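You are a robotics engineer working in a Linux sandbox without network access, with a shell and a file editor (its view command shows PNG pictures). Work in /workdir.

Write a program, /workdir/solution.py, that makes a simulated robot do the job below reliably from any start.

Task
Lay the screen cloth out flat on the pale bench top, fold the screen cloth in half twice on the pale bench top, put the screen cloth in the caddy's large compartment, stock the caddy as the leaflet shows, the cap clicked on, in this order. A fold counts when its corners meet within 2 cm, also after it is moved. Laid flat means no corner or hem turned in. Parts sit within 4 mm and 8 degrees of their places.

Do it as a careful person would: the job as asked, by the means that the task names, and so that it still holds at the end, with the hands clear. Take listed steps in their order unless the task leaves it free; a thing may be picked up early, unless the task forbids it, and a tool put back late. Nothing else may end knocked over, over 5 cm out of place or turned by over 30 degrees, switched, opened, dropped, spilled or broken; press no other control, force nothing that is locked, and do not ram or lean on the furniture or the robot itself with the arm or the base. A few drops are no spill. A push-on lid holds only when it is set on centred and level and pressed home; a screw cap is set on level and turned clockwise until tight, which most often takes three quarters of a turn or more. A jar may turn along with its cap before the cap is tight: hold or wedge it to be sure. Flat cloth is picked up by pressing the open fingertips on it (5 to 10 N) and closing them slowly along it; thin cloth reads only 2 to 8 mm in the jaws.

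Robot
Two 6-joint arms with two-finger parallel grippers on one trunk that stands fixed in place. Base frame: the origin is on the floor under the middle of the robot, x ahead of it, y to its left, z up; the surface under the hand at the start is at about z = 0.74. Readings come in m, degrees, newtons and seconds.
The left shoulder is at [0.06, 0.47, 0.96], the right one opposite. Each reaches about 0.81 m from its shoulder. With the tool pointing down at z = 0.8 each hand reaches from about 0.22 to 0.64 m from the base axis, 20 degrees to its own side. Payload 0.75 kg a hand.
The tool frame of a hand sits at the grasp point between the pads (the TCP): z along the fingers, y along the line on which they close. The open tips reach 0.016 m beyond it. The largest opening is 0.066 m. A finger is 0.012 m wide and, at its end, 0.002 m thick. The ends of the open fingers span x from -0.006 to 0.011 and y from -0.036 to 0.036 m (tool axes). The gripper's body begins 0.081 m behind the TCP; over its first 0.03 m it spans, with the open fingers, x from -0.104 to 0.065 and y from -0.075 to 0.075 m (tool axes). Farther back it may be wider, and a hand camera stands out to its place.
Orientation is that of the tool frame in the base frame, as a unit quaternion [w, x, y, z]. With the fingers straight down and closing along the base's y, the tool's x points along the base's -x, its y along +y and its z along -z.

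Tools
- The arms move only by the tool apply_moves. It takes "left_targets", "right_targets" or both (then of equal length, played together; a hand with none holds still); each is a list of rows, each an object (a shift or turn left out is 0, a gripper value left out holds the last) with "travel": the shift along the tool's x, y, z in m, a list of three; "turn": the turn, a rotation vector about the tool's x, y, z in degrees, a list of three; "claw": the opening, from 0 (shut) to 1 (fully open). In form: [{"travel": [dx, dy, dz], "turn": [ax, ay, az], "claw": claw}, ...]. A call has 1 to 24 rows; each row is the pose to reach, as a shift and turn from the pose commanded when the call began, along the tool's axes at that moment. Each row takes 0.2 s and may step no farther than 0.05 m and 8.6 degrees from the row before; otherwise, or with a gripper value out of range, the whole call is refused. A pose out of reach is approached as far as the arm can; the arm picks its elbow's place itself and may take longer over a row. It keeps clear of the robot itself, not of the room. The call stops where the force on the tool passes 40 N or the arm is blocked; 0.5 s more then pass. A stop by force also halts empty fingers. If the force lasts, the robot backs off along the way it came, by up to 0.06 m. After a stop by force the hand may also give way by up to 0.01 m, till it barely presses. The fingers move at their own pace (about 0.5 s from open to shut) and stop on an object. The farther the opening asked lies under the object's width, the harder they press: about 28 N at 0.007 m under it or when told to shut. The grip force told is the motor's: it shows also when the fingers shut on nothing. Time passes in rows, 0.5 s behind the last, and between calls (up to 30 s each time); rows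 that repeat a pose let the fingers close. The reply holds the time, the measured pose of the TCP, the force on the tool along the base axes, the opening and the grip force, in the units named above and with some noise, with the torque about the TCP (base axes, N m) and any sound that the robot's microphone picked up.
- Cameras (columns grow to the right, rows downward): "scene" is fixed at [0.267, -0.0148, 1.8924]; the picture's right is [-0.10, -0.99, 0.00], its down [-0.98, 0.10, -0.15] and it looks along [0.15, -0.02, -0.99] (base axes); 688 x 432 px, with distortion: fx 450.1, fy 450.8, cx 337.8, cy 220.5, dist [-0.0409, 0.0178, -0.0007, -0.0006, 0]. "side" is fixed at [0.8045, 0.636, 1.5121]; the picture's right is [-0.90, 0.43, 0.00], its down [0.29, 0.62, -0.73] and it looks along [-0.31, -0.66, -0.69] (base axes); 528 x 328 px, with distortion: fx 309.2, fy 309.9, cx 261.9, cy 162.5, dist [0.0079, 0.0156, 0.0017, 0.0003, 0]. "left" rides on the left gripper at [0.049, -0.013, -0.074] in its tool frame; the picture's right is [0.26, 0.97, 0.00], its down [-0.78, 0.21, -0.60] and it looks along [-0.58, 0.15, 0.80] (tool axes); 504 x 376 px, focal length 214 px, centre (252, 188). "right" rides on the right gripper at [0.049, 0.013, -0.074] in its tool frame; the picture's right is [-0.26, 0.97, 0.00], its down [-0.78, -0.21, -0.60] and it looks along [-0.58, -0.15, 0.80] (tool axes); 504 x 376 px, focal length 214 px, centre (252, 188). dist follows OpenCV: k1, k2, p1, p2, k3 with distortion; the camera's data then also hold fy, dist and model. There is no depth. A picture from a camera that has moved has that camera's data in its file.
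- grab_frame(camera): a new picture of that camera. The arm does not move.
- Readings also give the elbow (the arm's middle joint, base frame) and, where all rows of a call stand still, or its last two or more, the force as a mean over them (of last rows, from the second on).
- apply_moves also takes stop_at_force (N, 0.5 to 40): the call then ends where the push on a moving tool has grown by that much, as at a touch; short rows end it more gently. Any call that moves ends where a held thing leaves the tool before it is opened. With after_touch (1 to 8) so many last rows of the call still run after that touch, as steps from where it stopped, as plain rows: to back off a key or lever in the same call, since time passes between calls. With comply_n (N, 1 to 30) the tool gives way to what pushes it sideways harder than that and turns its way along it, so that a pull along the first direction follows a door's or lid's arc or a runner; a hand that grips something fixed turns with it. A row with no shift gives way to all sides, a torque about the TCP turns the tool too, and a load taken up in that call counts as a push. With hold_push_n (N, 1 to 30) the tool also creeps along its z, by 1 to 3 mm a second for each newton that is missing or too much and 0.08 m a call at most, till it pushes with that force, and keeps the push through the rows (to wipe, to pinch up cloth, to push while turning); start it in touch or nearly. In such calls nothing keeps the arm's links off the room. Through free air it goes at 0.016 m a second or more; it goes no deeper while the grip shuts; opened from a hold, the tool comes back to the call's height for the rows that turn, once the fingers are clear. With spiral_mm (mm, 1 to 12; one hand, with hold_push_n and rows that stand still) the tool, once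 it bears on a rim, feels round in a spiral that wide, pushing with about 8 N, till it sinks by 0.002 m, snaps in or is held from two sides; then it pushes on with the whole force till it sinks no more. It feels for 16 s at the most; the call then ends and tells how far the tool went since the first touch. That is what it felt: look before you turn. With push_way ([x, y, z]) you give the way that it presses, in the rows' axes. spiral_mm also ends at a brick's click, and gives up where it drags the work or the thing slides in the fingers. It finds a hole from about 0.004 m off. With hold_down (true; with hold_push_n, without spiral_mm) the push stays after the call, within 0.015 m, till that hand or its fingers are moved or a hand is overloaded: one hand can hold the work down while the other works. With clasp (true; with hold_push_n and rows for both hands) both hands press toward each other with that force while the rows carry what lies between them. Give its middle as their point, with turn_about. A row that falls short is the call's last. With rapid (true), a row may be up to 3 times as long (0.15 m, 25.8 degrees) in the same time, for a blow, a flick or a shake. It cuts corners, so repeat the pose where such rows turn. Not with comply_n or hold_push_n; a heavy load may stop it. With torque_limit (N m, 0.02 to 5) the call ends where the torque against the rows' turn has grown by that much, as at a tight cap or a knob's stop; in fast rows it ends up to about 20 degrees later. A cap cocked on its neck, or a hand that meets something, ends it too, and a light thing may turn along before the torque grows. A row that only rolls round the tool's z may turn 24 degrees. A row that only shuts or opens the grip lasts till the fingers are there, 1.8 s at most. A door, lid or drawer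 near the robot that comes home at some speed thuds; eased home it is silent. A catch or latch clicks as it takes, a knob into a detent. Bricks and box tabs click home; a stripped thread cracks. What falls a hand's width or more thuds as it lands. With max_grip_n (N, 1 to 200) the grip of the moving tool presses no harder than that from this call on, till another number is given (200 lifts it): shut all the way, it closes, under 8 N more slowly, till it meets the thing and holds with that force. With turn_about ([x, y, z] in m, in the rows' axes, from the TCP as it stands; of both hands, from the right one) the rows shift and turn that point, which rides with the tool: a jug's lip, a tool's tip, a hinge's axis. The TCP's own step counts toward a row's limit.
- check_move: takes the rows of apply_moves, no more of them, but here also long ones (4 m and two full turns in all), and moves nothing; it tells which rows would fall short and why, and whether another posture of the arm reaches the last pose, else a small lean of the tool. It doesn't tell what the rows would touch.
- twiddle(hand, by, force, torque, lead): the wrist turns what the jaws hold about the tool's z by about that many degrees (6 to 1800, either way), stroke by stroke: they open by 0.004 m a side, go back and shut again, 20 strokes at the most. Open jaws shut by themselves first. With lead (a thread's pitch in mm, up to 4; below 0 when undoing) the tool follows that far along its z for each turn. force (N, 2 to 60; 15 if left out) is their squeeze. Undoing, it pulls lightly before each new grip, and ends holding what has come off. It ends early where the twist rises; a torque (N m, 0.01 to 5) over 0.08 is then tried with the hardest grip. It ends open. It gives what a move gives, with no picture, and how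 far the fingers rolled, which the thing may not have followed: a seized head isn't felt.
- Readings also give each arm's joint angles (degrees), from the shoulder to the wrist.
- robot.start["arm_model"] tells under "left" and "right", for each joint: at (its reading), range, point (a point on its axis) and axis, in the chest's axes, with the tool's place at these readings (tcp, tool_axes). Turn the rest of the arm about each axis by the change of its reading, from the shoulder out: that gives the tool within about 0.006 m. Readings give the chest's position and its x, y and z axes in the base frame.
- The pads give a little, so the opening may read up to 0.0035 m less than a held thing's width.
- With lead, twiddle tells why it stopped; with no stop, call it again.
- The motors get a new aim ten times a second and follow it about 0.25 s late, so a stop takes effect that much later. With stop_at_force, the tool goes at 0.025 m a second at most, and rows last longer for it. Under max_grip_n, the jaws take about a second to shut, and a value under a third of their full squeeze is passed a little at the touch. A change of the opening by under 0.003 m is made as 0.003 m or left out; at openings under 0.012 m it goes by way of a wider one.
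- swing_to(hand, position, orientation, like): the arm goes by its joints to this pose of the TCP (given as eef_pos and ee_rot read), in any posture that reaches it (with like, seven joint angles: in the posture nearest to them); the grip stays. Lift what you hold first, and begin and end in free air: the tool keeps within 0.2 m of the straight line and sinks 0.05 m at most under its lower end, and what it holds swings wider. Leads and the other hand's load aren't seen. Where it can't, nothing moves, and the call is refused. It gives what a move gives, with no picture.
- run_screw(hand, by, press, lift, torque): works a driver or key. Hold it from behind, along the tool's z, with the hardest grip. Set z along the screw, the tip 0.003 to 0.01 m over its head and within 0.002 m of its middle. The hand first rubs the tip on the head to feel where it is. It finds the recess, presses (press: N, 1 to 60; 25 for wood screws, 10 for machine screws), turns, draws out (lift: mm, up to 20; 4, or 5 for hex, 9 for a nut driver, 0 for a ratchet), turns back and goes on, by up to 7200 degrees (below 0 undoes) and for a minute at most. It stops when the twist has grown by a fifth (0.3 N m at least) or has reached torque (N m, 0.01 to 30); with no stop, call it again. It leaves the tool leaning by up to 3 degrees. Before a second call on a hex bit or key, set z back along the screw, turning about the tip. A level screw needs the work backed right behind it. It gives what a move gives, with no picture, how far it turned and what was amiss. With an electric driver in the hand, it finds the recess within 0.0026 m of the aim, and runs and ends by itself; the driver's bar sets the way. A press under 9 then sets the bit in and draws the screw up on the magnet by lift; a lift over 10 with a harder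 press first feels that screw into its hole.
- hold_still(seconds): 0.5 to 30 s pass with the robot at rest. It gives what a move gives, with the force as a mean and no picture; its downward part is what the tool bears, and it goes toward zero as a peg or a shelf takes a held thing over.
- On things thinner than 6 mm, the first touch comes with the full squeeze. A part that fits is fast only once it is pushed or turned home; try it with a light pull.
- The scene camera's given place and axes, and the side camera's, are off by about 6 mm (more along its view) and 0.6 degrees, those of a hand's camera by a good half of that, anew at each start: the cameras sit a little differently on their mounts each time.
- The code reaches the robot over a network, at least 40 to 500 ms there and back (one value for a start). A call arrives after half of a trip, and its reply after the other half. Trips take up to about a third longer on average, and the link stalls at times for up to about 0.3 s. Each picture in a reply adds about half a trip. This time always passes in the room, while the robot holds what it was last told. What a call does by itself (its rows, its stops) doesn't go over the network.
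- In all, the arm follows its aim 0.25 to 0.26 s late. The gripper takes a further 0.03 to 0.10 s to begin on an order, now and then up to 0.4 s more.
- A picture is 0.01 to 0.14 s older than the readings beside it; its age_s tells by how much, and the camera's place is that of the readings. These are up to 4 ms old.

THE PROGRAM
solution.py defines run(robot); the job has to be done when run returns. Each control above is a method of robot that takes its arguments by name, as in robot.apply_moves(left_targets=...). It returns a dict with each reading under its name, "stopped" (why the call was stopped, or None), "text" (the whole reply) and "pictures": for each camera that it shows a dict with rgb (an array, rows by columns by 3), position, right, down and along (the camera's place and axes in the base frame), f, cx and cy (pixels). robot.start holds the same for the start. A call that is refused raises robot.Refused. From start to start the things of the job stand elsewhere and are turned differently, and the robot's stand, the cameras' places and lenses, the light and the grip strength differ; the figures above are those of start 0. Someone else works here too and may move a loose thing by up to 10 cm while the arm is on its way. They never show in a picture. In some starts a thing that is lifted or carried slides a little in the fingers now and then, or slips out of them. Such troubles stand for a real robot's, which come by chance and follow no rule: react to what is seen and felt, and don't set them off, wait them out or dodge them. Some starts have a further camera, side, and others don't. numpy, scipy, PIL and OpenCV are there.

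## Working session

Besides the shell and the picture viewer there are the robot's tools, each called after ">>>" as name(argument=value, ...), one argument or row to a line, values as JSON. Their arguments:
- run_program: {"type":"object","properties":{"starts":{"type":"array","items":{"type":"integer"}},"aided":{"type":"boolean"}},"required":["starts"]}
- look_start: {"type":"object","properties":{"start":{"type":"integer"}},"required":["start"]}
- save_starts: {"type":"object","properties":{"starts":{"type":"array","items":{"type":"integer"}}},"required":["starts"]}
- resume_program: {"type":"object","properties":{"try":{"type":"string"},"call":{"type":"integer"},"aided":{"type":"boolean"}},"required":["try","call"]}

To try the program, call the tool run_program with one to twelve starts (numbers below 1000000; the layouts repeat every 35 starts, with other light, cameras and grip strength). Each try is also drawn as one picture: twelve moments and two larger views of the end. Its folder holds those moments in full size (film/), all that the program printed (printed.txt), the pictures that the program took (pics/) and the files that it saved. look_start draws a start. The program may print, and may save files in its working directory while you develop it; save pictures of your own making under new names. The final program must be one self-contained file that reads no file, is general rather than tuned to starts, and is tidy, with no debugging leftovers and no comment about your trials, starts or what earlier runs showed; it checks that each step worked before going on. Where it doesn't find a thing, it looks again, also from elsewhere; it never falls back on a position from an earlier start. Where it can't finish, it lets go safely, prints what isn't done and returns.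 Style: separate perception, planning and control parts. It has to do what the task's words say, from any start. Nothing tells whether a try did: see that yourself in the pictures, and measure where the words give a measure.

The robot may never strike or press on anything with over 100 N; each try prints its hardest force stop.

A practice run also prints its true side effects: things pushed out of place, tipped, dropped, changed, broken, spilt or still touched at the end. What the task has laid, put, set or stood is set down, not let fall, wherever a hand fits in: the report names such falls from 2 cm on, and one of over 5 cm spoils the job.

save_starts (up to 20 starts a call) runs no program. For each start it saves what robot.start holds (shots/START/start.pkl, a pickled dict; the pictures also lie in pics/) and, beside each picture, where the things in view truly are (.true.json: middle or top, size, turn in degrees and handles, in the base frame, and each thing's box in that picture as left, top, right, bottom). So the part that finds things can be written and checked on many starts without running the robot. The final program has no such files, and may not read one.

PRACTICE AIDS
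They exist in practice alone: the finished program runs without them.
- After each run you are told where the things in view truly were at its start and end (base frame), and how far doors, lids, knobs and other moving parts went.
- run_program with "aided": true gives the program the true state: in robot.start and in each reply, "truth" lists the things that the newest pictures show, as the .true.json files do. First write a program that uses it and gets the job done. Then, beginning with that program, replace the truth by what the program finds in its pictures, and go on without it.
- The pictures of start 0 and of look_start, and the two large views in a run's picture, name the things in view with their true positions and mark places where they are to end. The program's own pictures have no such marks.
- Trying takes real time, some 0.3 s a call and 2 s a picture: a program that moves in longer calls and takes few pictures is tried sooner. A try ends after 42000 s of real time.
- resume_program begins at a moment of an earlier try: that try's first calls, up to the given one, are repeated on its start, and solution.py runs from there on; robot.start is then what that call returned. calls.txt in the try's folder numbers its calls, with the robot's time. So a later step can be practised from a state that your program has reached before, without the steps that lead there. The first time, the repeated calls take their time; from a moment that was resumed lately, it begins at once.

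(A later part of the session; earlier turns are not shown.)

```bash
cd /workdir; cat src/34_plan_folds.py; cat src/51_cloth_skills.py
```

```text
# ======================================================================================
# Planning: folding the cloth and taking it to the caddy
#
# For each fold both hands lift the cloth by the ends of the line on which it is to
# fold, so that the halves hang side by side, and lay it down trailing.
# ======================================================================================

FOLD_HANG, SPINE_HANG = 0.129, 0.122          # how far the cloth hangs below the fingertips in the first and the second fold
RIDGE_LIFT = 0.02
SCOOP_WIDTHS = np.linspace(0.05, 0, 11)
# Stations of the hand that draws the folded cloth: how far to the left of the compartment's middle, how high, how far rolled
UP_TO_CADDY = [(0.23, 0.045, 45), (0.2, 0.013, 45)]
INTO_CADDY = [(0.11, 0.06, 45), (-0.03, 0.055, 45), (-0.058, 0.02, 32)]


def ways_about(best, ways):
    return {way: ((way - best) / 18) ** 2 for way in ways}


def drawing_out(hang):
    """Ways back from the end, and heights, along which a doubled cloth is drawn over the bench, taut, before it is lowered."""
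    return [(hang + 0.095, hang + 0.012), (hang + 0.03, hang - 0.018), (0.088, hang - 0.034), (0.042, 0.058), (0.0, 0.012)]


def slipped_out(pose):
    return pose.shifted(-0.05 * pose.axes[:, 2])


def tipping_over(path, way, angle):
    """The path with the hand tipping over towards the heading way as it sinks, so that the fold in its fingers lies down."""
    shares = [np.clip((BENCH_Z + 0.1 - pose.tip[2]) / 0.08, 0, 1) for pose in path]
    turn = np.radians(angle) * np.r_[direction(way + 90), 0]
    return [Pose.with_tip(pose.tip, turn_matrix(share * turn) @ pose.axes) for pose, share in zip(path, shares)]


def tipped_far(errors, paths, way, solids):
    """The paths with each hand tipping over as far as it can."""
    for side in SIDES[::-1]:
        for angle in range(45, 0, -5):
            option = {**paths, side: tipping_over(paths[side], way, angle)}
            whole = {hand: [*path, path[-1], slipped_out(path[-1])] for hand, path in option.items()}
            if all(reach_left(errors[side], pose) > 1 for pose in whole[side]) and paths_clear(whole, solids):
                paths = option
                log('tipped', side, angle)  #D
                break
    return paths


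def plan_hang_and_lay(errors, bench, grips, lifted, trail, tilts=(0, 0), wider=0.0):
    """Paths that raise the cloth by two pinches, lifted so high already, and lay it down on a trail; and their heading."""
    key, twists = bar_between(grips, lifted)
    top = np.r_[key[:2], BENCH_Z + trail.steps[0][1] + 0.033, key[3], key[4] + wider]
    rising = bar_paths(errors, [key, top], twists, tilts)
    if paths_clear(rising, bench.solids()) and (lay := plan_bar_lay(errors, bench, top, twists, trail, tilts)):
        laying = tipped_far(errors, *lay, bench.solids())
        return {side: rising[side] + laying[side] for side in SIDES}, lay[1]
    return None


def plan_first_fold(errors, bench):
    """Pinches at the two ends of a middle line of the flat cloth, paths that lay it down doubled, and their heading.
    It is laid aslant, so that both hands can get at the line of the second fold."""
    frame, options = bench.cloth.frame(), []
    middles = (frame + np.roll(frame, 1, 0)) / 2
    for ends in middles[[[0, 2], [2, 0], [1, 3], [3, 1]]]:
        along = unit(ends[1] - ends[0])
        spots = [Spot(end + 0.014 * way, heading(along), 0, 0.04) for end, way in zip(ends, (along, -along))]
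        options += itertools.islice(pinch_pairs(errors, spots, bench.solids()), 4)
    trail = Trail(drawing_out(FOLD_HANG), sheet_shape(HEM_GAP, 0.14, 0.025), ways_about(155, range(135, 181, 9)), (0.33, -0.08))
    for grips in sorted(options, key=lambda grips: sum(grip.cost for grip in grips.values())):
        if lay := plan_hang_and_lay(errors, bench, grips, 0.035, trail):
            return grips, *lay
    return None


def spine_grips(errors, bench, ends):
    """The ways to hold a ridge by its ends, the first with the left hand, which leans away to make room; best first."""
    yaw, solids = heading(ends[1] - ends[0]), bench.solids()
    angles = itertools.product(range(27, 46, 3), (0, 8, 16, 24), range(-12, 21, 4))
    for left, roll, right in sorted(angles, key=lambda three: np.abs(three) @ [1, 2, 0.7]):
        grips = {"left": Pinch(ends[0], yaw, left, PINCH_OPENING, roll=roll), "right": Pinch(ends[1], yaw, right, 0.026)}
        holding = grips["right"].above(0.014)
        if (all(grip.possible(errors[side], solids) for side, grip in grips.items())
                and paths_apart({"left": [grips["left"].above(height) for height in (0, 0.03, 0.07, 0.11)], "right": [holding]}) > 0.012
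                and transit({"left": stowed("left"), "right": holding}, {"left": grips["left"].hovering(errors["left"])}, 0.25)):
            yield grips


def plan_second_fold(errors, bench):
    """The right hand's grips from the middle of the first fold to the middle of the open side, the left hand's grip
    by the first fold, paths that lay the cloth down with its spine towards the caddy, and their heading."""
    closed, opposite = (bench.cloth.side_facing(sign * bench.fold_faces)[0] for sign in (1, -1))
    inward = unit(opposite - closed)
    places = np.linspace(closed + 0.016 * inward, opposite - 0.014 * inward, 6)
    near = bench.corner[0] + 0.18, max(bench.caddy.middle[1] + 0.29, -0.08)
    trail = Trail(drawing_out(SPINE_HANG), sheet_shape(0.125, 0.135), ways_about(-100, range(-131, -90, 8)), near)
    for grips in itertools.islice(spine_grips(errors, bench, (closed + 0.02 * inward, places[-1])), 0, 12, 3):
        if lay := plan_hang_and_lay(errors, bench, grips, RIDGE_LIFT, trail, [grip.tilt for grip in grips.values()], 0.004):
            log('F2 plan', mm(closed), round(heading(inward)), [g.tilt for g in grips.values()], [mm(p[-1].tip[:2]) for p in lay[0].values()], lay[1])  #D
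            return [replace(grips["right"], place=place) for place in places], grips["left"], *lay
    return None


def slanted(place, height, way, roll):
    """The key for a hand that draws the cloth towards the heading way, rolled so that its fingers point back along it."""
    return [*place, BENCH_Z + height, way + 90, 0, -roll]


def plan_spine_draw(errors, bench, stations):
    """The poses in which the closing fingers take the middle of the spine, the lower one sliding under it, and a path
    that draws the cloth through the stations. It never hangs free, and the drag evens out its layers."""
    middle, inward = bench.cloth.side_facing(bench.fold_faces)
    spine, way, box = middle - bench.cloth.depth(middle)[0] * inward, heading(-inward), bench.compartment()
    for roll in (45, 40, 35, 30, 25):
        closing = [slanted(spine + (0.024 - out) * inward, max(0.003 + up, 0.007), way, roll)
                   for out, up in np.outer(SCOOP_WIDTHS / 2, direction(roll))]
        keys = [slanted(box.place((0, across)), height, box.yaw - 90, min(roll, most)) for across, height, most in stations]
        paths = [hand_path(errors, rows) for rows in (closing, filled_in([closing[-1], slanted(spine, 0.05, way, roll), *keys]))]
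        if all(paths_clear({errors.side: path}, bench.solids(), 0.002) for path in paths):
            log('carry plan', mm(spine), round(way), roll)  #D
            return paths
    return None


# ======================================================================================
# Control: pinching, stretching and laying the cloth
# ======================================================================================

CLOTH_HELD = 0.0009               # shut fingers read less than this when they are empty
FOUR_LAYERS = 0.0024              # and more than this with a ridge of the doubled cloth between them
LET_GO = 0.032                    # at a smaller opening the cloth clings to the fingers


def follow(rig, paths, **options):
    """Follow paths with hands that hold the cloth."""
    stopped = rig.play(paths, **options)["stopped"]
    if stopped or any(rig.arms[side].width < CLOTH_HELD for side in paths):
        raise Mishap(f"the cloth is not in the fingers, or the hand was stopped: {stopped}")


def close_slowly(rig, grips):
    """Shut the fingers over rows that all but stand still, so that they move at the rows' pace."""
    rows = max(8, round(max(grip.opening for grip in grips.values()) / 0.0055))
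    rig.play({side: [rig.arms[side].goal.shifted(UP * 0.0002 * (row % 2)) for row in range(rows + 3)] for side in grips},
             {side: np.linspace(grip.opening, 0, rows + 1)[1:] for side, grip in grips.items()})


def check_hold(rig, sides, least=CLOTH_HELD):
    log('hold', [rig.arms[side].width for side in sides])  #D
    if any(rig.arms[side].width < least for side in sides):
        raise Mishap("the fingers have not caught the cloth")


def bear_down(rig, sides, force):
    """Let the hands creep down till they press on the bench with that force."""
    return rig.play({side: [rig.arms[side].goal] * 5 for side in sides}, hold_push_n=force)


def lift_off(rig, sides, height=0.035, opening=None):
    """Lift the hands from the bench; having crept, they need their commanded poses made known again."""
    goals = {side: rig.arms[side].goal.shifted(UP * height) for side in sides}
    rig.play({side: straight(rig.arms[side].goal, goal.shifted(-UP * 0.01), count=3) for side, goal in goals.items()},
             opening and {side: opening for side in sides})
    for side, goal in goals.items():
        rig.swing(side, goal)


def come_down(rig, grips, heights=(0.012, 0.007, 0.003, 0.001)):
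    """Bring the hands over the places of some pinches, and down till they all but touch."""
    rig.travel({side: grip.hovering(rig.arms[side].errors) for side, grip in grips.items()}, openings={side: grip.opening for side, grip in grips.items()})
    stopped = rig.glide({side: grip.above(0.018) for side, grip in grips.items()}, 0.2, max_grip_n=200)["stopped"]
    if stopped or any(length(rig.arms[side].pose.tip - rig.arms[side].goal.tip) > 0.012 for side in grips):
        raise Mishap("a hand met something on its way to the cloth")
    rig.play({side: [grip.above(height) for height in heights] for side, grip in grips.items()})


def pinch(rig, grips, force=6.0, lift=0.035):
    """Press the open fingertips on the cloth, close them slowly, and lift a little.
    A hand that has missed the cloth before may have touched it with one finger only: it is rolled a little, each way in turn."""
    come_down(rig, {side: replace(grip, roll=(0, 2.5, -2.5)[rig.arms[side].misses % 3]) for side, grip in grips.items()})
    bear_down(rig, grips, force + 3 * any(rig.arms[side].misses for side in grips))
    close_slowly(rig, grips)
    log('pinched', {side: (mm(grip.place), round(grip.yaw), grip.tilt, rig.arms[side].width, mm(rig.arms[side].pose.tip - grip.above(0).tip), round(float(rig.arms[side].force[2])), rig.arms[side].misses) for side, grip in grips.items()})  #D
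    arms = [rig.arms[side] for side in grips]
    for arm in arms:
        arm.misses = arm.misses + 1 if arm.width < CLOTH_HELD else 0
    if any(arm.misses for arm in arms):
        lift_off(rig, grips, lift, LET_GO)
        raise Mishap("the fingers have not caught the cloth")
    lift_off(rig, grips, lift)
    check_hold(rig, grips)


def take_ridge(rig, side, grip, height):
    """Close the fingers, which are over it already, at that height on a ridge of the doubled cloth; True if they have both layers."""
    if rig.arms[side].opening != grip.opening:
        rig.grip({side: grip.opening})
    rig.move(side, grip.above(height + grip.opening / 2 * np.sin(np.radians(grip.roll))), speed=0.06)
    close_slowly(rig, {side: grip})
    log('ridge', side, mm(grip.place), height, rig.arms[side].width)  #D
    return rig.arms[side].width > FOUR_LAYERS


def crease(rig, side, grips):
    """Pinch the doubled cloth at its fold, where both layers rise, and work that ridge across it grip by grip.
    Where the lower layer has not come up far enough, a lower grip a little way back raises it."""
    def raise_ridge(grip, height):
        held = take_ridge(rig, side, grip, height)
        if held and grip is not grips[-1]:
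            rig.move(side, grip.above(RIDGE_LIFT), speed=0.08)
        return held

    def back_from(grip, way):
        return replace(grip, place=grip.place - way * direction(grip.yaw), opening=PINCH_OPENING)

    pinch(rig, {side: replace(grips[0], opening=0.05)}, 4.0, RIDGE_LIFT)
    if rig.arms[side].width < 2 * FOUR_LAYERS:
        raise_ridge(back_from(grips[1], 0.012), 0.008)
    for grip in grips[1:]:
        height, ways_back = 0.014 if grip is grips[-1] else 0.012, [0.012, 0.024, 0.032]
        while not raise_ridge(grip, height):
            if not ways_back:
                raise Mishap("the fingers do not get both layers of the cloth")
            raise_ridge(back_from(grip, ways_back.pop(0)), 0.006)
            height -= 0.002


def join_in(rig, side, grip):
    """Take the ridge that the other hand holds up."""
    rig.travel({side: grip.hovering(rig.errors[side])}, openings={side: grip.opening})
    rig.move(side, grip.above(0.055))
    if not take_ridge(rig, side, grip, 0.016) and not take_ridge(rig, side, replace(grip, opening=0.05), 0.006):
        raise Mishap("the fingers have not caught the ridge")


def scoop(rig, side, poses):
    """Take the folded cloth by its spine with a slanted hand, going through these poses as the fingers close."""
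    rig.travel({side: poses[0].shifted(UP * 0.14)}, openings={side: SCOOP_WIDTHS[0]})
    rig.move(side, poses[0].shifted(UP * 0.017))
    rig.play({side: [poses[0].shifted(UP * height) for height in (0.009, 0.004, 0.001, 0)] + poses + poses[-1:] * 2},
             {side: np.r_[[SCOOP_WIDTHS[0]] * 4, SCOOP_WIDTHS]})
    check_hold(rig, [side], FOUR_LAYERS)


def stretch(rig, key, twists):
    """Draw the hands apart till the cloth between them is taut; give the bar's key then."""
    gap = lambda: length(rig.arms["left"].pose.tip - rig.arms["right"].pose.tip)
    while key[4] < 0.42:
        wider = key + [0, 0, 0, 0, 0.014]
        paths = bar_paths(rig.errors, [key, wider], twists)
        if paths is None:
            break
        follow(rig, paths)
        key = wider
        if key[4] - gap() > 0.006:
            break
    log('taut', mm(gap()), mm(key[4]), [rig.arms[side].width for side in SIDES])  #D
    return np.r_[key[:4], gap() - 0.002]


def sweep(rig, goals, opening=0.0):
    """Press the fingertips down and take them along the bench to their goals, opening evenly on the way; then lift them."""
    shares = np.r_[[0.0] * 5, eased(12), 1.0]
    rig.play({side: [rig.arms[side].goal] * 5 + straight(rig.arms[side].goal, goal, count=12) for side, goal in goals.items()},
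             {side: rig.arms[side].opening * (1 - shares) + opening * shares for side in goals}, hold_push_n=3.0)
    log('swept', {s: (a.width, mm(a.goal.tip[:2]), mm(a.pose.tip - a.goal.tip), a.force.round().tolist()) for s, a in rig.arms.items() if s in goals})  #D
    film(rig, 'swept', goals)  #D
    lift_off(rig, goals)


def draw_along(rig, presses, shifts):
    """Press on the cloth at two places and shift them: apart, to take out the pleats between, or both the same way."""
    come_down(rig, presses)
    sweep(rig, {side: rig.arms[side].goal.shifted(np.r_[shift, 0]) for side, shift in shifts.items()})


def stroke(rig, side, start, end):
    come_down(rig, {side: start})
    film(rig, 'stroke', [side])  #D
    sweep(rig, {side: end.above(0.001)}, end.opening)


def release(rig, sides):
    """Let go of the cloth and lift the hands clear of it; give the places where they were."""
    places = np.array([rig.arms[side].pose.tip[:2] for side in sides])
    if any(rig.arms[side].opening < LET_GO for side in sides):
        rig.grip({side: LET_GO for side in sides}, rows=2)
    rig.glide({side: rig.arms[side].goal.shifted(UP * 0.05) for side in sides}, speed=0.12)
    return places


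def slip_out(rig, sides):
    """Let go with slanted hands: draw the lower fingers out from under the cloth before lifting them."""
    rig.grip({side: LET_GO for side in sides}, rows=2)
    rig.glide({side: slipped_out(rig.arms[side].goal) for side in sides}, speed=0.12)


def put_down_anyhow(rig, bench):
    """After a mishap, lower whatever of the cloth is still held on to the bench and let go."""
    for side in SIDES:
        if not rig.arms[side].in_step:
            rig.resume(side)
    held = [side for side in SIDES if rig.arms[side].opening < 0.01 and rig.arms[side].width > CLOTH_HELD]
    if len(held) == 1 and rig.arms[held[0]].pose.tip[2] > SAFE_Z:
        arm = rig.arms[held[0]]
        rig.stow(*(side for side in SIDES if side not in held))
        rig.travel({arm.side: over_work_area(arm.errors, bench, arm.pose.tip[2])})
        rig.move(arm.side, over_work_area(arm.errors, bench, BENCH_Z + 0.05))
    elif held:
        rig.glide({side: rig.arms[side].goal.shifted(UP * min(BENCH_Z + 0.05 - rig.arms[side].goal.tip[2], 0)) for side in held})
    rig.grip({side: 0.05 for side in SIDES}, rows=2)
```

```bash
cd /workdir; cat src/00_head.py src/22_cloth_view.py src/24_bench.py src/31_plan_hands.py
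```

```text
"""Spread and fold the screen cloth, put it in the caddy, and stock the caddy.

The file has five parts: geometry, perception, planning, control and the job.
Lengths are in metres, angles in degrees unless a name or a comment says otherwise.
"""
import copy
import itertools
from dataclasses import dataclass, field, replace

import cv2
import numpy as np
from scipy.ndimage import map_coordinates
from scipy.optimize import brentq, least_squares, minimize
from scipy.spatial.distance import cdist
from scipy.spatial.transform import Rotation

BENCH_Z = 0.74
SIDES = ("left", "right")
UP = np.array([0.0, 0.0, 1.0])


class Trouble(Exception):
    """A step could not be done."""


class Mishap(Trouble):
    """Something went wrong that a fresh look and another try may mend."""


# ======================================================================================
# Perception: the cloth's outline
# ======================================================================================

CLOTH_SIDE = 0.294
CLOTH_Z = BENCH_Z + 0.002


def yellowness(view):
    """How much less blue than the bench top each warm pixel is: 0 on the wood, up to 0.6 on the cloth."""
    if "yellow" not in view.cache:
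        tint = tints(view)
        warm = (tint[..., 0] > -0.16) & (tint[..., 0] < 0.24) & (tint[..., 2] > -1.3)
        view.cache["yellow"] = (1 - np.exp(-tint[..., 1])) * warm
    return view.cache["yellow"]


def cloth_mask(view, grid, z=CLOTH_Z):
    """The cloth on a map. Its sheen makes some folds pale, so the border is set by the yellow next to it."""
    yellow = remap(yellowness(view), grid.pixels(view, z))
    pixel = (view.pose.place[2] - z) / view.focal[0] / grid.cell
    rough = yellow > 0.13
    mask = shrink(rough, 2.2 * pixel) | (rough & (yellow > 0.5 * cv2.dilate(yellow, disc(2.5 * pixel))))
    return grow(shrink(mask, 0.002 / grid.cell), 0.002 / grid.cell), yellow


def polygon_area(points):
    x, y = points.T
    return 0.5 * float(x @ np.roll(y, -1) - y @ np.roll(x, -1))


def resampled(ring, step):
    """Evenly spaced points along a closed line."""
    ring = np.vstack([ring, ring[:1]])
    way = np.r_[0, np.cumsum(length(np.diff(ring, axis=0)))]
    marks = np.linspace(0, way[-1], max(int(way[-1] / step), 8), endpoint=False)
    return np.stack([np.interp(marks, way, ring[:, k]) for k in range(2)], -1)


def crossing(*lines):
    """Where the straight lines through two sets of points meet."""
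    normals = np.array([np.linalg.svd(points - points.mean(0))[2][1] for points in lines])
    return np.linalg.lstsq(normals, [normal @ points.mean(0) for normal, points in zip(normals, lines)], rcond=None)[0]


class Outline:
    """The cloth's outline on the bench, anticlockwise."""
    STEP = 0.002

    def __init__(self, points):
        self.points = resampled(points if polygon_area(points) > 0 else points[::-1], self.STEP)
        self.area = polygon_area(self.points)
        self.share = self.area / CLOTH_SIDE ** 2
        moments = cv2.moments(self.points.astype(np.float32) * 1000)
        self.middle = np.array([moments["m10"], moments["m01"]]) / moments["m00"] / 1000

    def along(self, index, way):
        """The point so far along the outline from the point with that index."""
        return self.points[(index + int(round(way / self.STEP))) % len(self.points)]

    def nearest(self, point):
        return int(length(self.points - point[:2]).argmin())

    def depth(self, points):
        """How far inside the outline each point lies; negative outside."""
        ring = (self.points * 1000).astype(np.float32)
        return np.array([cv2.pointPolygonTest(ring, (float(x), float(y)), True)
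                         for x, y in np.atleast_2d(points)[:, :2] * 1000]) / 1000

    def angles(self, span):
        """The inner angle at each point, between the points span before and behind it."""
        index = np.arange(len(self.points))
        back, ahead = self.along(index, -span) - self.points, self.along(index, span) - self.points
        return np.degrees(np.arctan2(ahead[:, 0] * back[:, 1] - ahead[:, 1] * back[:, 0], (back * ahead).sum(1))) % 360

    def tips(self, span=0.03, widest=135):
        """The indices of the outline's sharp points, sharpest first."""
        angles, reach = self.angles(span), int(span / self.STEP)
        around_each = np.min([np.roll(angles, shift) for shift in range(-reach, reach + 1)], axis=0)
        return sorted(np.flatnonzero((angles <= around_each) & (angles < widest)), key=lambda i: angles[i])

    def outward(self, index, span=0.03):
        """The direction in which the outline points at a tip, or faces on an edge."""
        chord = unit(self.points[index] - self.along(index, -span)) + unit(self.along(index, span) - self.points[index])
        return unit([chord[1], -chord[0]])

    def bulge(self, first, second):
        """How far the outline strays from the straight line between two of its points, on the straighter side."""
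        low, high = sorted((first, second))
        along = unit(self.points[high] - self.points[low])
        off = abs((self.points - self.points[low]) @ [-along[1], along[0]])
        return float(min(off[low:high + 1].max(), np.r_[off[high:], off[:low + 1]].max()))

    def corners(self):
        """The indices of the four points that lie farthest into the corners of the smallest box round the outline."""
        angle = cv2.minAreaRect(self.points.astype(np.float32) * 1000)[2]
        return [int((self.points @ direction(angle + 45 + 90 * k)).argmax()) for k in range(4)]

    def box(self):
        """The width and the length of the smallest box round the outline."""
        return np.sort(cv2.minAreaRect(self.points.astype(np.float32) * 1000)[1]) / 1000

    def spread(self, way):
        """How widely the outline is spread in a direction."""
        return float(np.std(self.points @ way))

    def stretch(self, index, first, last):
        """The points from so far to so far along the outline from the point with that index."""
        return self.points[(index + np.arange(int(first / self.STEP), int(last / self.STEP) + 1)) % len(self.points)]

    def full_corner(self, index, near=0.035, far=0.09):
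        """Where the straight stretches of outline before and behind a corner would meet."""
        return crossing(self.stretch(index, -far, -near), self.stretch(index, near, far))

    def frame(self):
        """The corners of the four straight lines through the middles of the sides."""
        corners, count = self.corners(), len(self.points)
        spans = [(after - index) % count * self.STEP for index, after in zip(corners, np.roll(corners, -1))]
        sides = [self.stretch(index, 0.17 * span, 0.83 * span) for index, span in zip(corners, spans)]
        return np.array([crossing(sides[k - 1], sides[k]) for k in range(4)])

    def weave(self):
        """The ends of five lines from side to side, in each of the two directions of the weave."""
        frame, lines = self.frame(), []
        for a, b, c, d in (frame, np.roll(frame, 1, 0)):
            for ends in np.linspace([a, d], [b, c], 11)[1::2]:
                lines.append(ends + self.depth(ends)[:, None] * unit(ends - ends[::-1]))
        return np.reshape(lines, (2, 5, 2, 2))

    def side_facing(self, way):
        """The middle of the side that faces a direction, and the way in from there."""
        frame = self.frame()
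        sides = [((frame[k] + frame[k - 1]) / 2, direction(heading(frame[k] - frame[k - 1]) + 90)) for k in range(4)]
        return min(sides, key=lambda side: side[1] @ way)

    def full_corners(self):
        return np.array([self.full_corner(index) for index in self.corners()])

    def sides(self):
        """The lengths of the sides between those corners, and how far the outline strays from each."""
        corners = self.corners()
        pairs = list(zip(corners, corners[1:] + corners[:1]))
        return np.array([(length(self.points[a] - self.points[b]), self.bulge(a, b)) for a, b in pairs]).T


def lies_flat(cloth):
    """Whether the outline is that of the whole square, with all its corners and hems out."""
    corners = cloth.full_corners()
    return (cloth.share > 0.93 and length(corners - np.roll(corners, 1, 0)).min() > CLOTH_SIDE - 0.017
            and cloth.depth(corners).min() > -0.0085 and cloth.sides()[1].max() < 0.012)


def lies_folded(cloth, folds, leeway=0.0):
    """Whether the outline is that of the square folded in half so often; a layer that is out of line widens or skews it."""
    size, corners = np.array([CLOTH_SIDE / 2, CLOTH_SIDE / folds]), cloth.full_corners()
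    sides = np.sort(length(corners - np.roll(corners, 1, 0))) - np.repeat(size, 2)
    diagonal = length(corners[:2] - corners[2:]).max() - length(size)
    most = (0.007, 0.0105)[folds - 1] + leeway
    return (-0.014 - leeway < sides.min() and sides.max() < most and -0.004 - leeway < diagonal < most - 0.001
            and cloth.depth(corners).min() > -0.0115 - leeway and abs(cloth.share * 2 ** folds - 1) < 0.07 + 8 * leeway)


def see_cloth(view, floor_at, z=CLOTH_Z):
    """The outline of the largest yellow patch on the bench, or None."""
    grid = Grid(np.array([0.1, -0.75]), np.array([0.9, 0.65]), 0.001)
    mask, yellow = cloth_mask(view, grid, z)
    patches = [patch for patch in blobs(mask, smallest=6000)
               if np.percentile(yellow[patch], 90) > 0.25 and (floor_at(grid.xy[patch]) > 0).mean() > 0.6]
    if not patches:
        return None
    ring = max(cv2.findContours(patches[0].astype(np.uint8), cv2.RETR_EXTERNAL, cv2.CHAIN_APPROX_NONE)[0], key=len)
    return Outline(grid.place(ring[:, 0, ::-1].astype(float)))


# ======================================================================================
# Perception: the caddy's sockets, and what is known of the bench
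# ======================================================================================

BENCH_WIDTH, WIDTH_IN_USE = 1.24, 1.06      # leads lie along the right end
LINING = 0.004                    # the floors of the tray and the caddy lie this high above the bench
TRAY = Solid(np.zeros(2), BENCH_Z + 0.018, half=(0.04, 0.125))
CADDY = Solid(np.zeros(2), BENCH_Z + 0.036, half=(0.14, 0.106))
COMPARTMENT = Solid(np.array([-0.036, 0.0]), BENCH_Z + LINING, half=(0.1, 0.101))
SOCKETS = {     # from left to right as the leaflet has them: place in the caddy, height and middle radius of the rim
    BOTTLE: ((0.103, 0.0762), 0.0357, 0.021), BRUSH: ((0.103, 0.0282), 0.0357, 0.0103),
    TUBE: ((0.103, -0.0148), 0.0357, 0.0155), BULB: ((0.103, -0.072), 0.0252, 0.0175)}
TRUNK = [Solid(np.zeros(2), 0.843, half=(0.16, 0.284)), Solid(np.zeros(2), 0.808, half=(0.189, 0.5)),
         *(Solid(SHOULDER[side][:2], 0.885, 0.121) for side in SIDES)]      # what the arms keep clear of by themselves
COLLAR = 0.103                    # the height on the bottle of the collar over which the cap goes
CAP_SEAT = 0.0925                 # the height on the bottle of the cap's lower edge when it is on


def rim_points(caddy, part, wider=0.0):
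    place, height, radius = SOCKETS[part]
    circle = np.array([direction(angle) for angle in range(0, 360, 8)])
    return at_height(caddy.place(place) + (radius + wider) * circle, BENCH_Z + height + caddy.top - CADDY.top)


def rim_in_view(view, caddy, part):
    """Which points of a socket's rim the picture shows."""
    pixels = view.project(rim_points(caddy, part))
    return view.inside(pixels, 3) & (sample(view.hidden, pixels) == 0)


def fit_sockets(view, caddy, part, empty):
    """The caddy moved to where the empty sockets' rims shine, one of them best; and how clearly that one shows.
    Where several rims are in view, their spacing also tells how far below the camera they are."""
    shade, middle = np.log(blur(view.rgb.mean(2), 0.6) + 4), rim_points(caddy, part).mean(0)
    slope = (middle - view.pose.place)[:2] / (middle - view.pose.place)[2]

    def moved(x, y, rise=0.0, turn=0.0):
        place = middle[:2] + [x, y] + rise * slope + rot_z(turn)[:2, :2] @ (caddy.middle - middle[:2])
        return replace(caddy, middle=place, top=caddy.top + rise, yaw=caddy.yaw + turn)

    def shine(box, which):
        hole, inner, outer, beside = (sample(shade, view.project(rim_points(box, which, wider)))
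                                      for wider in (-0.0022, -0.0008, 0.0008, 0.0022))
        steps = (inner - hole).clip(-0.1, 0.3) + (outer - beside).clip(-0.1, 0.3)
        return (steps * rim_in_view(view, box, which)).mean()

    all_shine = lambda x: sum(shine(moved(*x), which) for which in [part, *empty])
    fit = max(itertools.product(np.arange(-0.015, 0.0151, 0.0015), repeat=2), key=all_shine)
    fit = climb(lambda x: shine(moved(*x), part), fit, [0.001, 0.001])
    if sum(rim_in_view(view, moved(*fit), which).mean() > 0.6 for which in empty) > 1:
        rises = np.arange(-0.006, 0.0061, 0.002) + CADDY.top - caddy.top
        fit = climb(all_shine, max(([*fit, rise, turn] for rise in rises for turn in (-1, 0, 1)), key=all_shine), [0.0005, 0.0005, 0.001, 0.5])
    return moved(*fit), shine(moved(*fit), part)


class Bench:
    """What is known of the bench top and the things on it."""

    def __init__(self, scene):
        self.corner = find_bench_corner(scene)
        self.tray = self.caddy = self.cloth = None
        self.fold_faces = None                              # the direction from the cloth's middle to its last fold
        self.berth = 0.045                                  # how far the parts are kept from the cloth
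        self.loose, self.seated = {}, []
        self.failed = {part: [] for part in PARTS}          # the ways to handle each part that have not worked
        self.update(scene)

    def place(self, back, right):
        """The point so far behind the bench's front edge and so far from its left edge."""
        return self.corner + [back, -right]

    def floor_at(self, places):
        """The height on which a part would rest; 0 off the part of the bench that is in use."""
        places = np.asarray(places)[..., :2]
        in_use = (abs(places - self.place(0.23, WIDTH_IN_USE / 2)) < [0.23, WIDTH_IN_USE / 2]).all(-1)
        lined = sum(box.beside(places) < 0 for box in (self.tray, self.caddy) if box)
        return in_use * (BENCH_Z + LINING * lined)

    def compartment(self):
        return replace(COMPARTMENT, middle=self.caddy.place(COMPARTMENT.middle), yaw=self.caddy.yaw)

    def seat(self, part):
        """The part in its place in the caddy."""
        foot = at_height(self.caddy.place(SOCKETS[BOTTLE if part is CAP else part][0]), BENCH_Z + LINING + self.caddy.top - CADDY.top)
        return Sighting(part, foot + (part is CAP) * CAP_SEAT * UP, UP)

    def without_seated(self, view, but=None):
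        for part in self.seated:
            view = view if part is but else hide(view, self.seat(part), margin=4)
        return view

    def in_seat(self, view, part):
        """The part, if a picture from close by shows it in its place."""
        seat = self.seat(part)
        seen = fit_seated(self.without_seated(view, but=part) if part is not CAP else view, seat, CADDY.top)
        log('in_seat', part.name, mm(seen.middle - seat.middle), 'tilt %.1f score %.2f' % (seen.tilt, seen.score), true_part(RIG[0], part))  #D
        shot(view, 'seat', seen.pieces())  #D
        return seen if seen.score > 0.42 and length(seen.middle - seat.middle) < 0.007 and seen.tilt < 7 else None

    def work_area(self, margin=0.0):
        """The part of the bench that the work on the cloth needs."""
        return Solid(self.place(0.25, 0.68), 0, margin, (0.3, 0.34))

    def in_the_way(self):
        """The loose parts that stand in the work area or by the cloth."""
        near_cloth = lambda sighting: self.cloth is not None and self.cloth.depth(sighting.balls()).max() > -self.berth
        return [part for part, sighting in self.loose.items() if (part is not BRUSH or not self.tray.beside(sighting.foot) < 0)
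                and (self.work_area().beside(sighting.middle) < 0 or near_cloth(sighting))]

    def note_caddy(self, caddy):
        self.caddy = replace(caddy, yaw=wrap(caddy.yaw, 180))

    def update_boxes(self, view, only_missing=False):
        """Look for the caddy and the tray. The slim brush is too faint from afar, but its ring is on the tray."""
        tray, caddy = find_box(view, TRAY, "tray", self.floor_at), find_box(view, CADDY, "grey", self.floor_at)
        is_news = lambda seen, known: seen and (not known or not only_missing and length(seen.middle - known.middle) > 0.012)
        if is_news(caddy, self.caddy):
            self.note_caddy(caddy)
        if is_news(tray, self.tray):
            if not self.tray or BRUSH in self.loose and length(self.loose[BRUSH].foot[:2] - self.tray.middle) < 0.02:
                self.loose[BRUSH] = resting(BRUSH, tray.middle, BENCH_Z + LINING)
            self.tray = tray

    def update(self, scene):
        """Take in a picture of the scene camera."""
        self.update_boxes(scene)
        self.scene = scene  #D
        self.cloth = see_cloth(scene, self.floor_at)
        wanted = [part for part in PARTS if part is not BRUSH and part not in self.seated]
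        self.loose.update(find_parts(self.without_seated(scene), self.floor_at, wanted, self.loose, least=0.2))

    def update_from_hand(self, view, part):
        """Look for a part in a picture of a hand's camera."""
        wanted = [other for other in ([BOTTLE] if part is CAP else []) + [part] if other not in self.seated]
        found = find_parts(self.without_seated(view), self.floor_at, wanted, self.loose, least=0.33)
        for q, f in found.items(): log('hand sees', q.name, mm(f.foot), 'tilt %.0f col %.2f crisp %.2f' % (f.tilt, f.score, crispness(view, f, 2)), true_part(RIG[0], q))  #D
        self.loose.update(found)
        return found.get(part)

    def fixtures(self):
        """The robot's trunk, the leaflet that leans away at the back, the wall on the right, and the leads."""
        back = [Solid(self.place(depth + 0.3, BENCH_WIDTH / 2), BENCH_Z + top, half=(0.3, BENCH_WIDTH / 2))
                for depth, top in ((0.475, 0.07), (0.51, 0.15), (0.55, 0.3))]
        return TRUNK + back + [Solid(self.place(0.3, BENCH_WIDTH + 0.3), 2.0, half=(1.0, 0.3)),
                               Solid(self.place(0.45, 1.15), BENCH_Z + 0.012, half=(0.21, 0.07))]

    def caddy_solids(self):
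        caddy = self.caddy
        return caddy.hollow(BENCH_Z + LINING) + [Solid(caddy.place((0.0655, 0)), caddy.top, 0.0015, (0, caddy.half[1]), caddy.yaw)] + [
            Solid(caddy.place(place), BENCH_Z + height, radius + 0.001) for place, height, radius in SOCKETS.values()]

    def standing(self, without=()):
        sightings = [sighting for sighting in (*self.loose.values(), *map(self.seat, self.seated)) if sighting.part not in without]
        return [solid for sighting in sightings for solid in sighting.solids()]

    def solids(self, without=()):
        return self.fixtures() + self.tray.hollow(BENCH_Z + LINING) + self.caddy_solids() + self.standing(without)


# ======================================================================================
# Planning: pinches, and ways for one or two hands that hold the cloth
# ======================================================================================

PINCH_OPENING = 0.035
ROW_STEP = 0.03
WRIST_REACH = 0.592


def lean_to_reach(side, tips, hand=HAND + TIP[2], reach=WRIST_REACH):
    """How far the fingers must lean away from the shoulder to bring their tips to these points; 180 out of reach."""
    way = np.asarray(tips) - SHOULDER[side]
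    share = (length(way) ** 2 + hand ** 2 - reach ** 2) / (2 * hand * length(way))
    lean = np.degrees(np.arctan2(way[..., 2], length(way[..., :2])) + np.arcsin(np.clip(share, -1, 1)))
    return np.where(share < 0.99, lean, 180.0)


def reaching(errors, tip, yaw, tilt=0.0, roll=0.0):
    """A pose with the fingers tilted towards the heading yaw and rolled to the right of it,
    and leaning outwards no more than they must; or None."""
    radial = rot_z(heading(tip - SHOULDER[errors.side]))
    axes = radial.T @ hand_axes(yaw, tilt) @ rot_x(roll)
    out, across, up = axes[:, 2] * (HAND + TIP[2])
    least = lean_to_reach(errors.side, tip, np.hypot(out, up), np.sqrt(WRIST_REACH ** 2 - across ** 2))
    for lean in np.arange(max(least - np.degrees(np.arctan2(out, -up)), 0), 95, 2.0):
        pose = Pose.with_tip(tip, radial @ rot_y(-lean) @ axes)
        if reach_left(errors, pose) > 1.5:
            return pose
    return None


def level_tilt(side, tip, yaw):
    """The least tilt with which level fingertips reach a point; 0 if there is none."""
    tilts = np.array(sorted(range(-32, 42, 2), key=abs))
    wrists = [Pose.with_tip(tip, hand_axes(yaw, tilt)).point([0, 0, -HAND]) for tilt in tilts]
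    return float(tilts[np.argmax(length(np.array(wrists) - SHOULDER[side]) < WRIST_REACH)])


def filled_in(keys, turning=6.0):
    """Rows from key to key; a key is x, y, z, a heading, and anything else that changes evenly."""
    keys = np.array(keys, float)
    counts = np.maximum(length(np.diff(keys[:, :3], axis=0)) / ROW_STEP, abs(np.diff(keys[:, 3])) / turning).astype(int) + 1
    return np.vstack([np.linspace(a, b, count + 1)[1:] for a, b, count in zip(keys, keys[1:], counts)])


def hand_path(errors, rows):
    """Poses for rows of x, y, z, yaw, tilt and perhaps roll; None if one is out of reach."""
    path = []
    for row in rows:
        path.append(reaching(errors, np.array(row[:3]), *row[3:]))
        if path[-1] is None:
            return None
    return path


def bar_tip(side, key):
    """Where a hand's tips are for a key of the bar: the middle, heading and length of the line from left to right."""
    return np.r_[key[:2] + MIRROR[side] * key[4] / 2 * direction(key[3]), key[2]]


def bar_paths(errors, keys, twists, tilts=(0, 0)):
    """Poses of both hands for keys of the bar. Near the bench they tilt further, if that keeps the fingertips level."""
    paths = {}
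    low = np.array(keys)[:, 2] < BENCH_Z + 0.05
    level = [max([tilt] + [level_tilt(side, bar_tip(side, key), key[3] + twists[side]) for key in np.array(keys)[low]], key=abs)
             for side, tilt in zip(SIDES, tilts)]
    rows = filled_in(np.c_[keys, np.where(low[:, None], level, tilts)])
    for i, side in enumerate(SIDES):
        paths[side] = hand_path(errors[side], [[*bar_tip(side, row), row[3] + twists[side], row[5 + i]] for row in rows])
        if paths[side] is None:
            return None
    return paths


def paths_clear(paths, solids, margin=0.003):
    """Whether there are paths, and hands with shut fingers keep clear of each other and of the solids on them."""
    if paths is None or None in paths.values():
        return False
    some = {side: path[::-2] for side, path in paths.items()}
    return (all(clearance(hand_balls(pose, 0.004), solids) > margin for path in some.values() for pose in path)
            and (len(some) == 1 or paths_apart(some) > 0.008))


@dataclass
class Spot:
    """A place on the cloth to pinch. The fingers raise a ridge with this heading, give or take the slack."""
    place: np.ndarray
    ridge: float
    slack: float = 30.0
    opening: float = PINCH_OPENING
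    floor: float = BENCH_Z


@dataclass
class Pinch:
    """A way to pinch a spot with both fingertips on the bench."""
    place: np.ndarray
    yaw: float
    tilt: float
    opening: float
    cost: float = 0.0
    floor: float = BENCH_Z
    roll: float = 0.0

    def above(self, height):
        """The pose with the fingertips' lowest edge so high over the floor."""
        lowest = 0.005 * abs(np.sin(np.radians(self.tilt)))
        return Pose.with_tip(at_height(self.place, self.floor + height + lowest), hand_axes(self.yaw, self.tilt) @ rot_x(self.roll))

    def dipping(self, way, angle):
        """The same with the hand rolled, so that the finger on the side of the heading way is the lower."""
        return replace(self, roll=angle * np.sign(wrap(way - self.yaw)))

    def key(self, height):
        return [*self.place, self.floor + height, self.yaw, self.tilt]

    def hovering(self, errors):
        return reaching(errors, at_height(self.place, SAFE_Z), self.yaw, self.tilt)

    def possible(self, errors, solids):
        return (all(reach_left(errors, self.above(height)) > 1 for height in (-0.004, 0.035))
                and self.hovering(errors) is not None
                and all(clearance(hand_balls(self.above(height), self.opening + 0.004), solids) > 0.003
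                        for height in (0, 0.03, 0.07)))


def pinches(errors, spot, solids):
    """The ways for one hand to pinch a spot, best first."""
    found, radial = [], heading(spot.place - SHOULDER[errors.side][:2])
    if lean_to_reach(errors.side, at_height(spot.place, BENCH_Z)) > 42:
        return found
    for flip, off in itertools.product((0, 180), np.arange(-90, 90, 15.0)):
        yaw = radial + wrap(spot.ridge + flip + off - radial)
        least = level_tilt(errors.side, at_height(spot.place, BENCH_Z), yaw)
        for tilt in (least + np.copysign(more, least) for more in (0, 12, 24)) if abs(off) <= spot.slack else ():
            cost = (off / 40) ** 2 + (tilt / 35) ** 2 + ((yaw - radial) / 200) ** 2
            option = Pinch(spot.place, yaw, tilt, spot.opening, cost, spot.floor)
            if abs(tilt) < 42 and option.possible(errors, solids):
                found.append(option)
                break
    return sorted(found, key=lambda option: option.cost)


def both_fit(errors, grips):
    """Whether the hands can come to their pinches together."""
    over = {side: grip.hovering(errors[side]) for side, grip in grips.items()}
    return (min(arms_apart(over), arms_apart({side: grip.above(0) for side, grip in grips.items()})) > 0.016
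            and transit({side: stowed(side) for side in SIDES}, over, 0.25) is not None)


def pinch_pairs(errors, spots, solids):
    """The ways to pinch two spots, the first with the left hand, best first."""
    left = pinches(errors["left"], spots[0], solids)
    right = pinches(errors["right"], spots[1], solids) if left else []
    for pair in sorted(itertools.product(left, right), key=lambda pair: pair[0].cost + pair[1].cost):
        if both_fit(errors, dict(zip(SIDES, pair))):
            yield dict(zip(SIDES, pair))


def bar_between(grips, height=0.0):
    """The key of the bar between two pinches, and each hand's yaw against it."""
    left, right = (grips[side].place for side in SIDES)
    way = -90 + wrap(heading(right - left) + 90)
    return np.r_[(left + right) / 2, BENCH_Z + height, way, length(right - left)], {side: grips[side].yaw - way for side in SIDES}


def room_at(bench, places):
    """How far places on the bench are from its edges and from the things on it."""
    solids = [bench.tray, bench.caddy, *bench.standing()]
    return np.min([solid.beside(places) - 0.06 * (solid.top > CARRY_Z) for solid in solids]
                  + [places[..., 0] - bench.corner[0] + 0.005, bench.corner[0] + 0.46 - places[..., 0]], axis=0)


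def over_work_area(errors, bench, z):
    place = bench.work_area().middle / 2 + [0.18, 0.01 - 0.05 * MIRROR[errors.side]]
    return reaching(errors, at_height(place, z), heading(place - SHOULDER[errors.side][:2]))


def paying_out(hang, end=0.008):
    """Ways back from the end, and heights, along which a hanging cloth first grazes the bench and is then paid out."""
    return [(hang + 0.04, hang + 0.012), (hang - 0.025, hang - 0.02), (0.42 * hang, max(0.55 * hang, end + 0.03)), (0.0, end)]


@dataclass
class Trail:
    """How a hanging cloth is to be laid down behind the fingertips."""
    steps: list             # the fingertips' ways back from the end, and their heights
    shape: list             # the cloth's outline about the end: ahead, to the left
    ways: dict              # the headings in which the fingertips may travel, each with a cost
    near: tuple = None      # where the end should be, if that matters

    def keys(self, end, way, *rest):
        return np.array([[*(end - back * direction(way)), BENCH_Z + height, *rest] for back, height in self.steps])

    def sites(self, bench, sides, gap=0.0):
        """Costs, ends and headings, best first."""
        grid = Grid(bench.place(0.02, 0.84), bench.place(0.42, 0.26), 0.0125)
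        ends, sites = grid.xy.reshape(-1, 2), []
        outline = resampled(np.array(self.shape), 0.03)
        astray = 0 if self.near is None else (length(ends - self.near) / 0.08) ** 2
        for way, cost in self.ways.items():
            room = room_at(bench, ends[:, None] + outline @ rot_z(way)[:2, :2].T).min(1)
            cost = cost + astray + (np.maximum(0.022 - room, 0) / 0.012) ** 2
            for side, (back, height) in itertools.product(sides, (self.steps[0], (0, 0.008))):
                tips = ends - back * direction(way) + [0, -MIRROR[side] * gap / 2] @ rot_z(wrap(way, 180))[:2, :2].T
                lean = np.maximum(lean_to_reach(side, at_height(tips, BENCH_Z + height)), 0)
                cost = cost + (lean / (25 if back == 0 else 60)) ** 2 + 50 * (lean > (42 if back == 0 else 90))
                cost = cost + (np.maximum(tips[:, 0] - bench.corner[0] - 0.44, 0) / 0.01) ** 2 + (np.maximum(0.23 - tips[:, 0], 0) / 0.02) ** 2
            sites += [(cost[i], ends[i], way) for i in np.argsort(cost)[:40:5]]
        return sorted(sites, key=lambda site: site[0])
```

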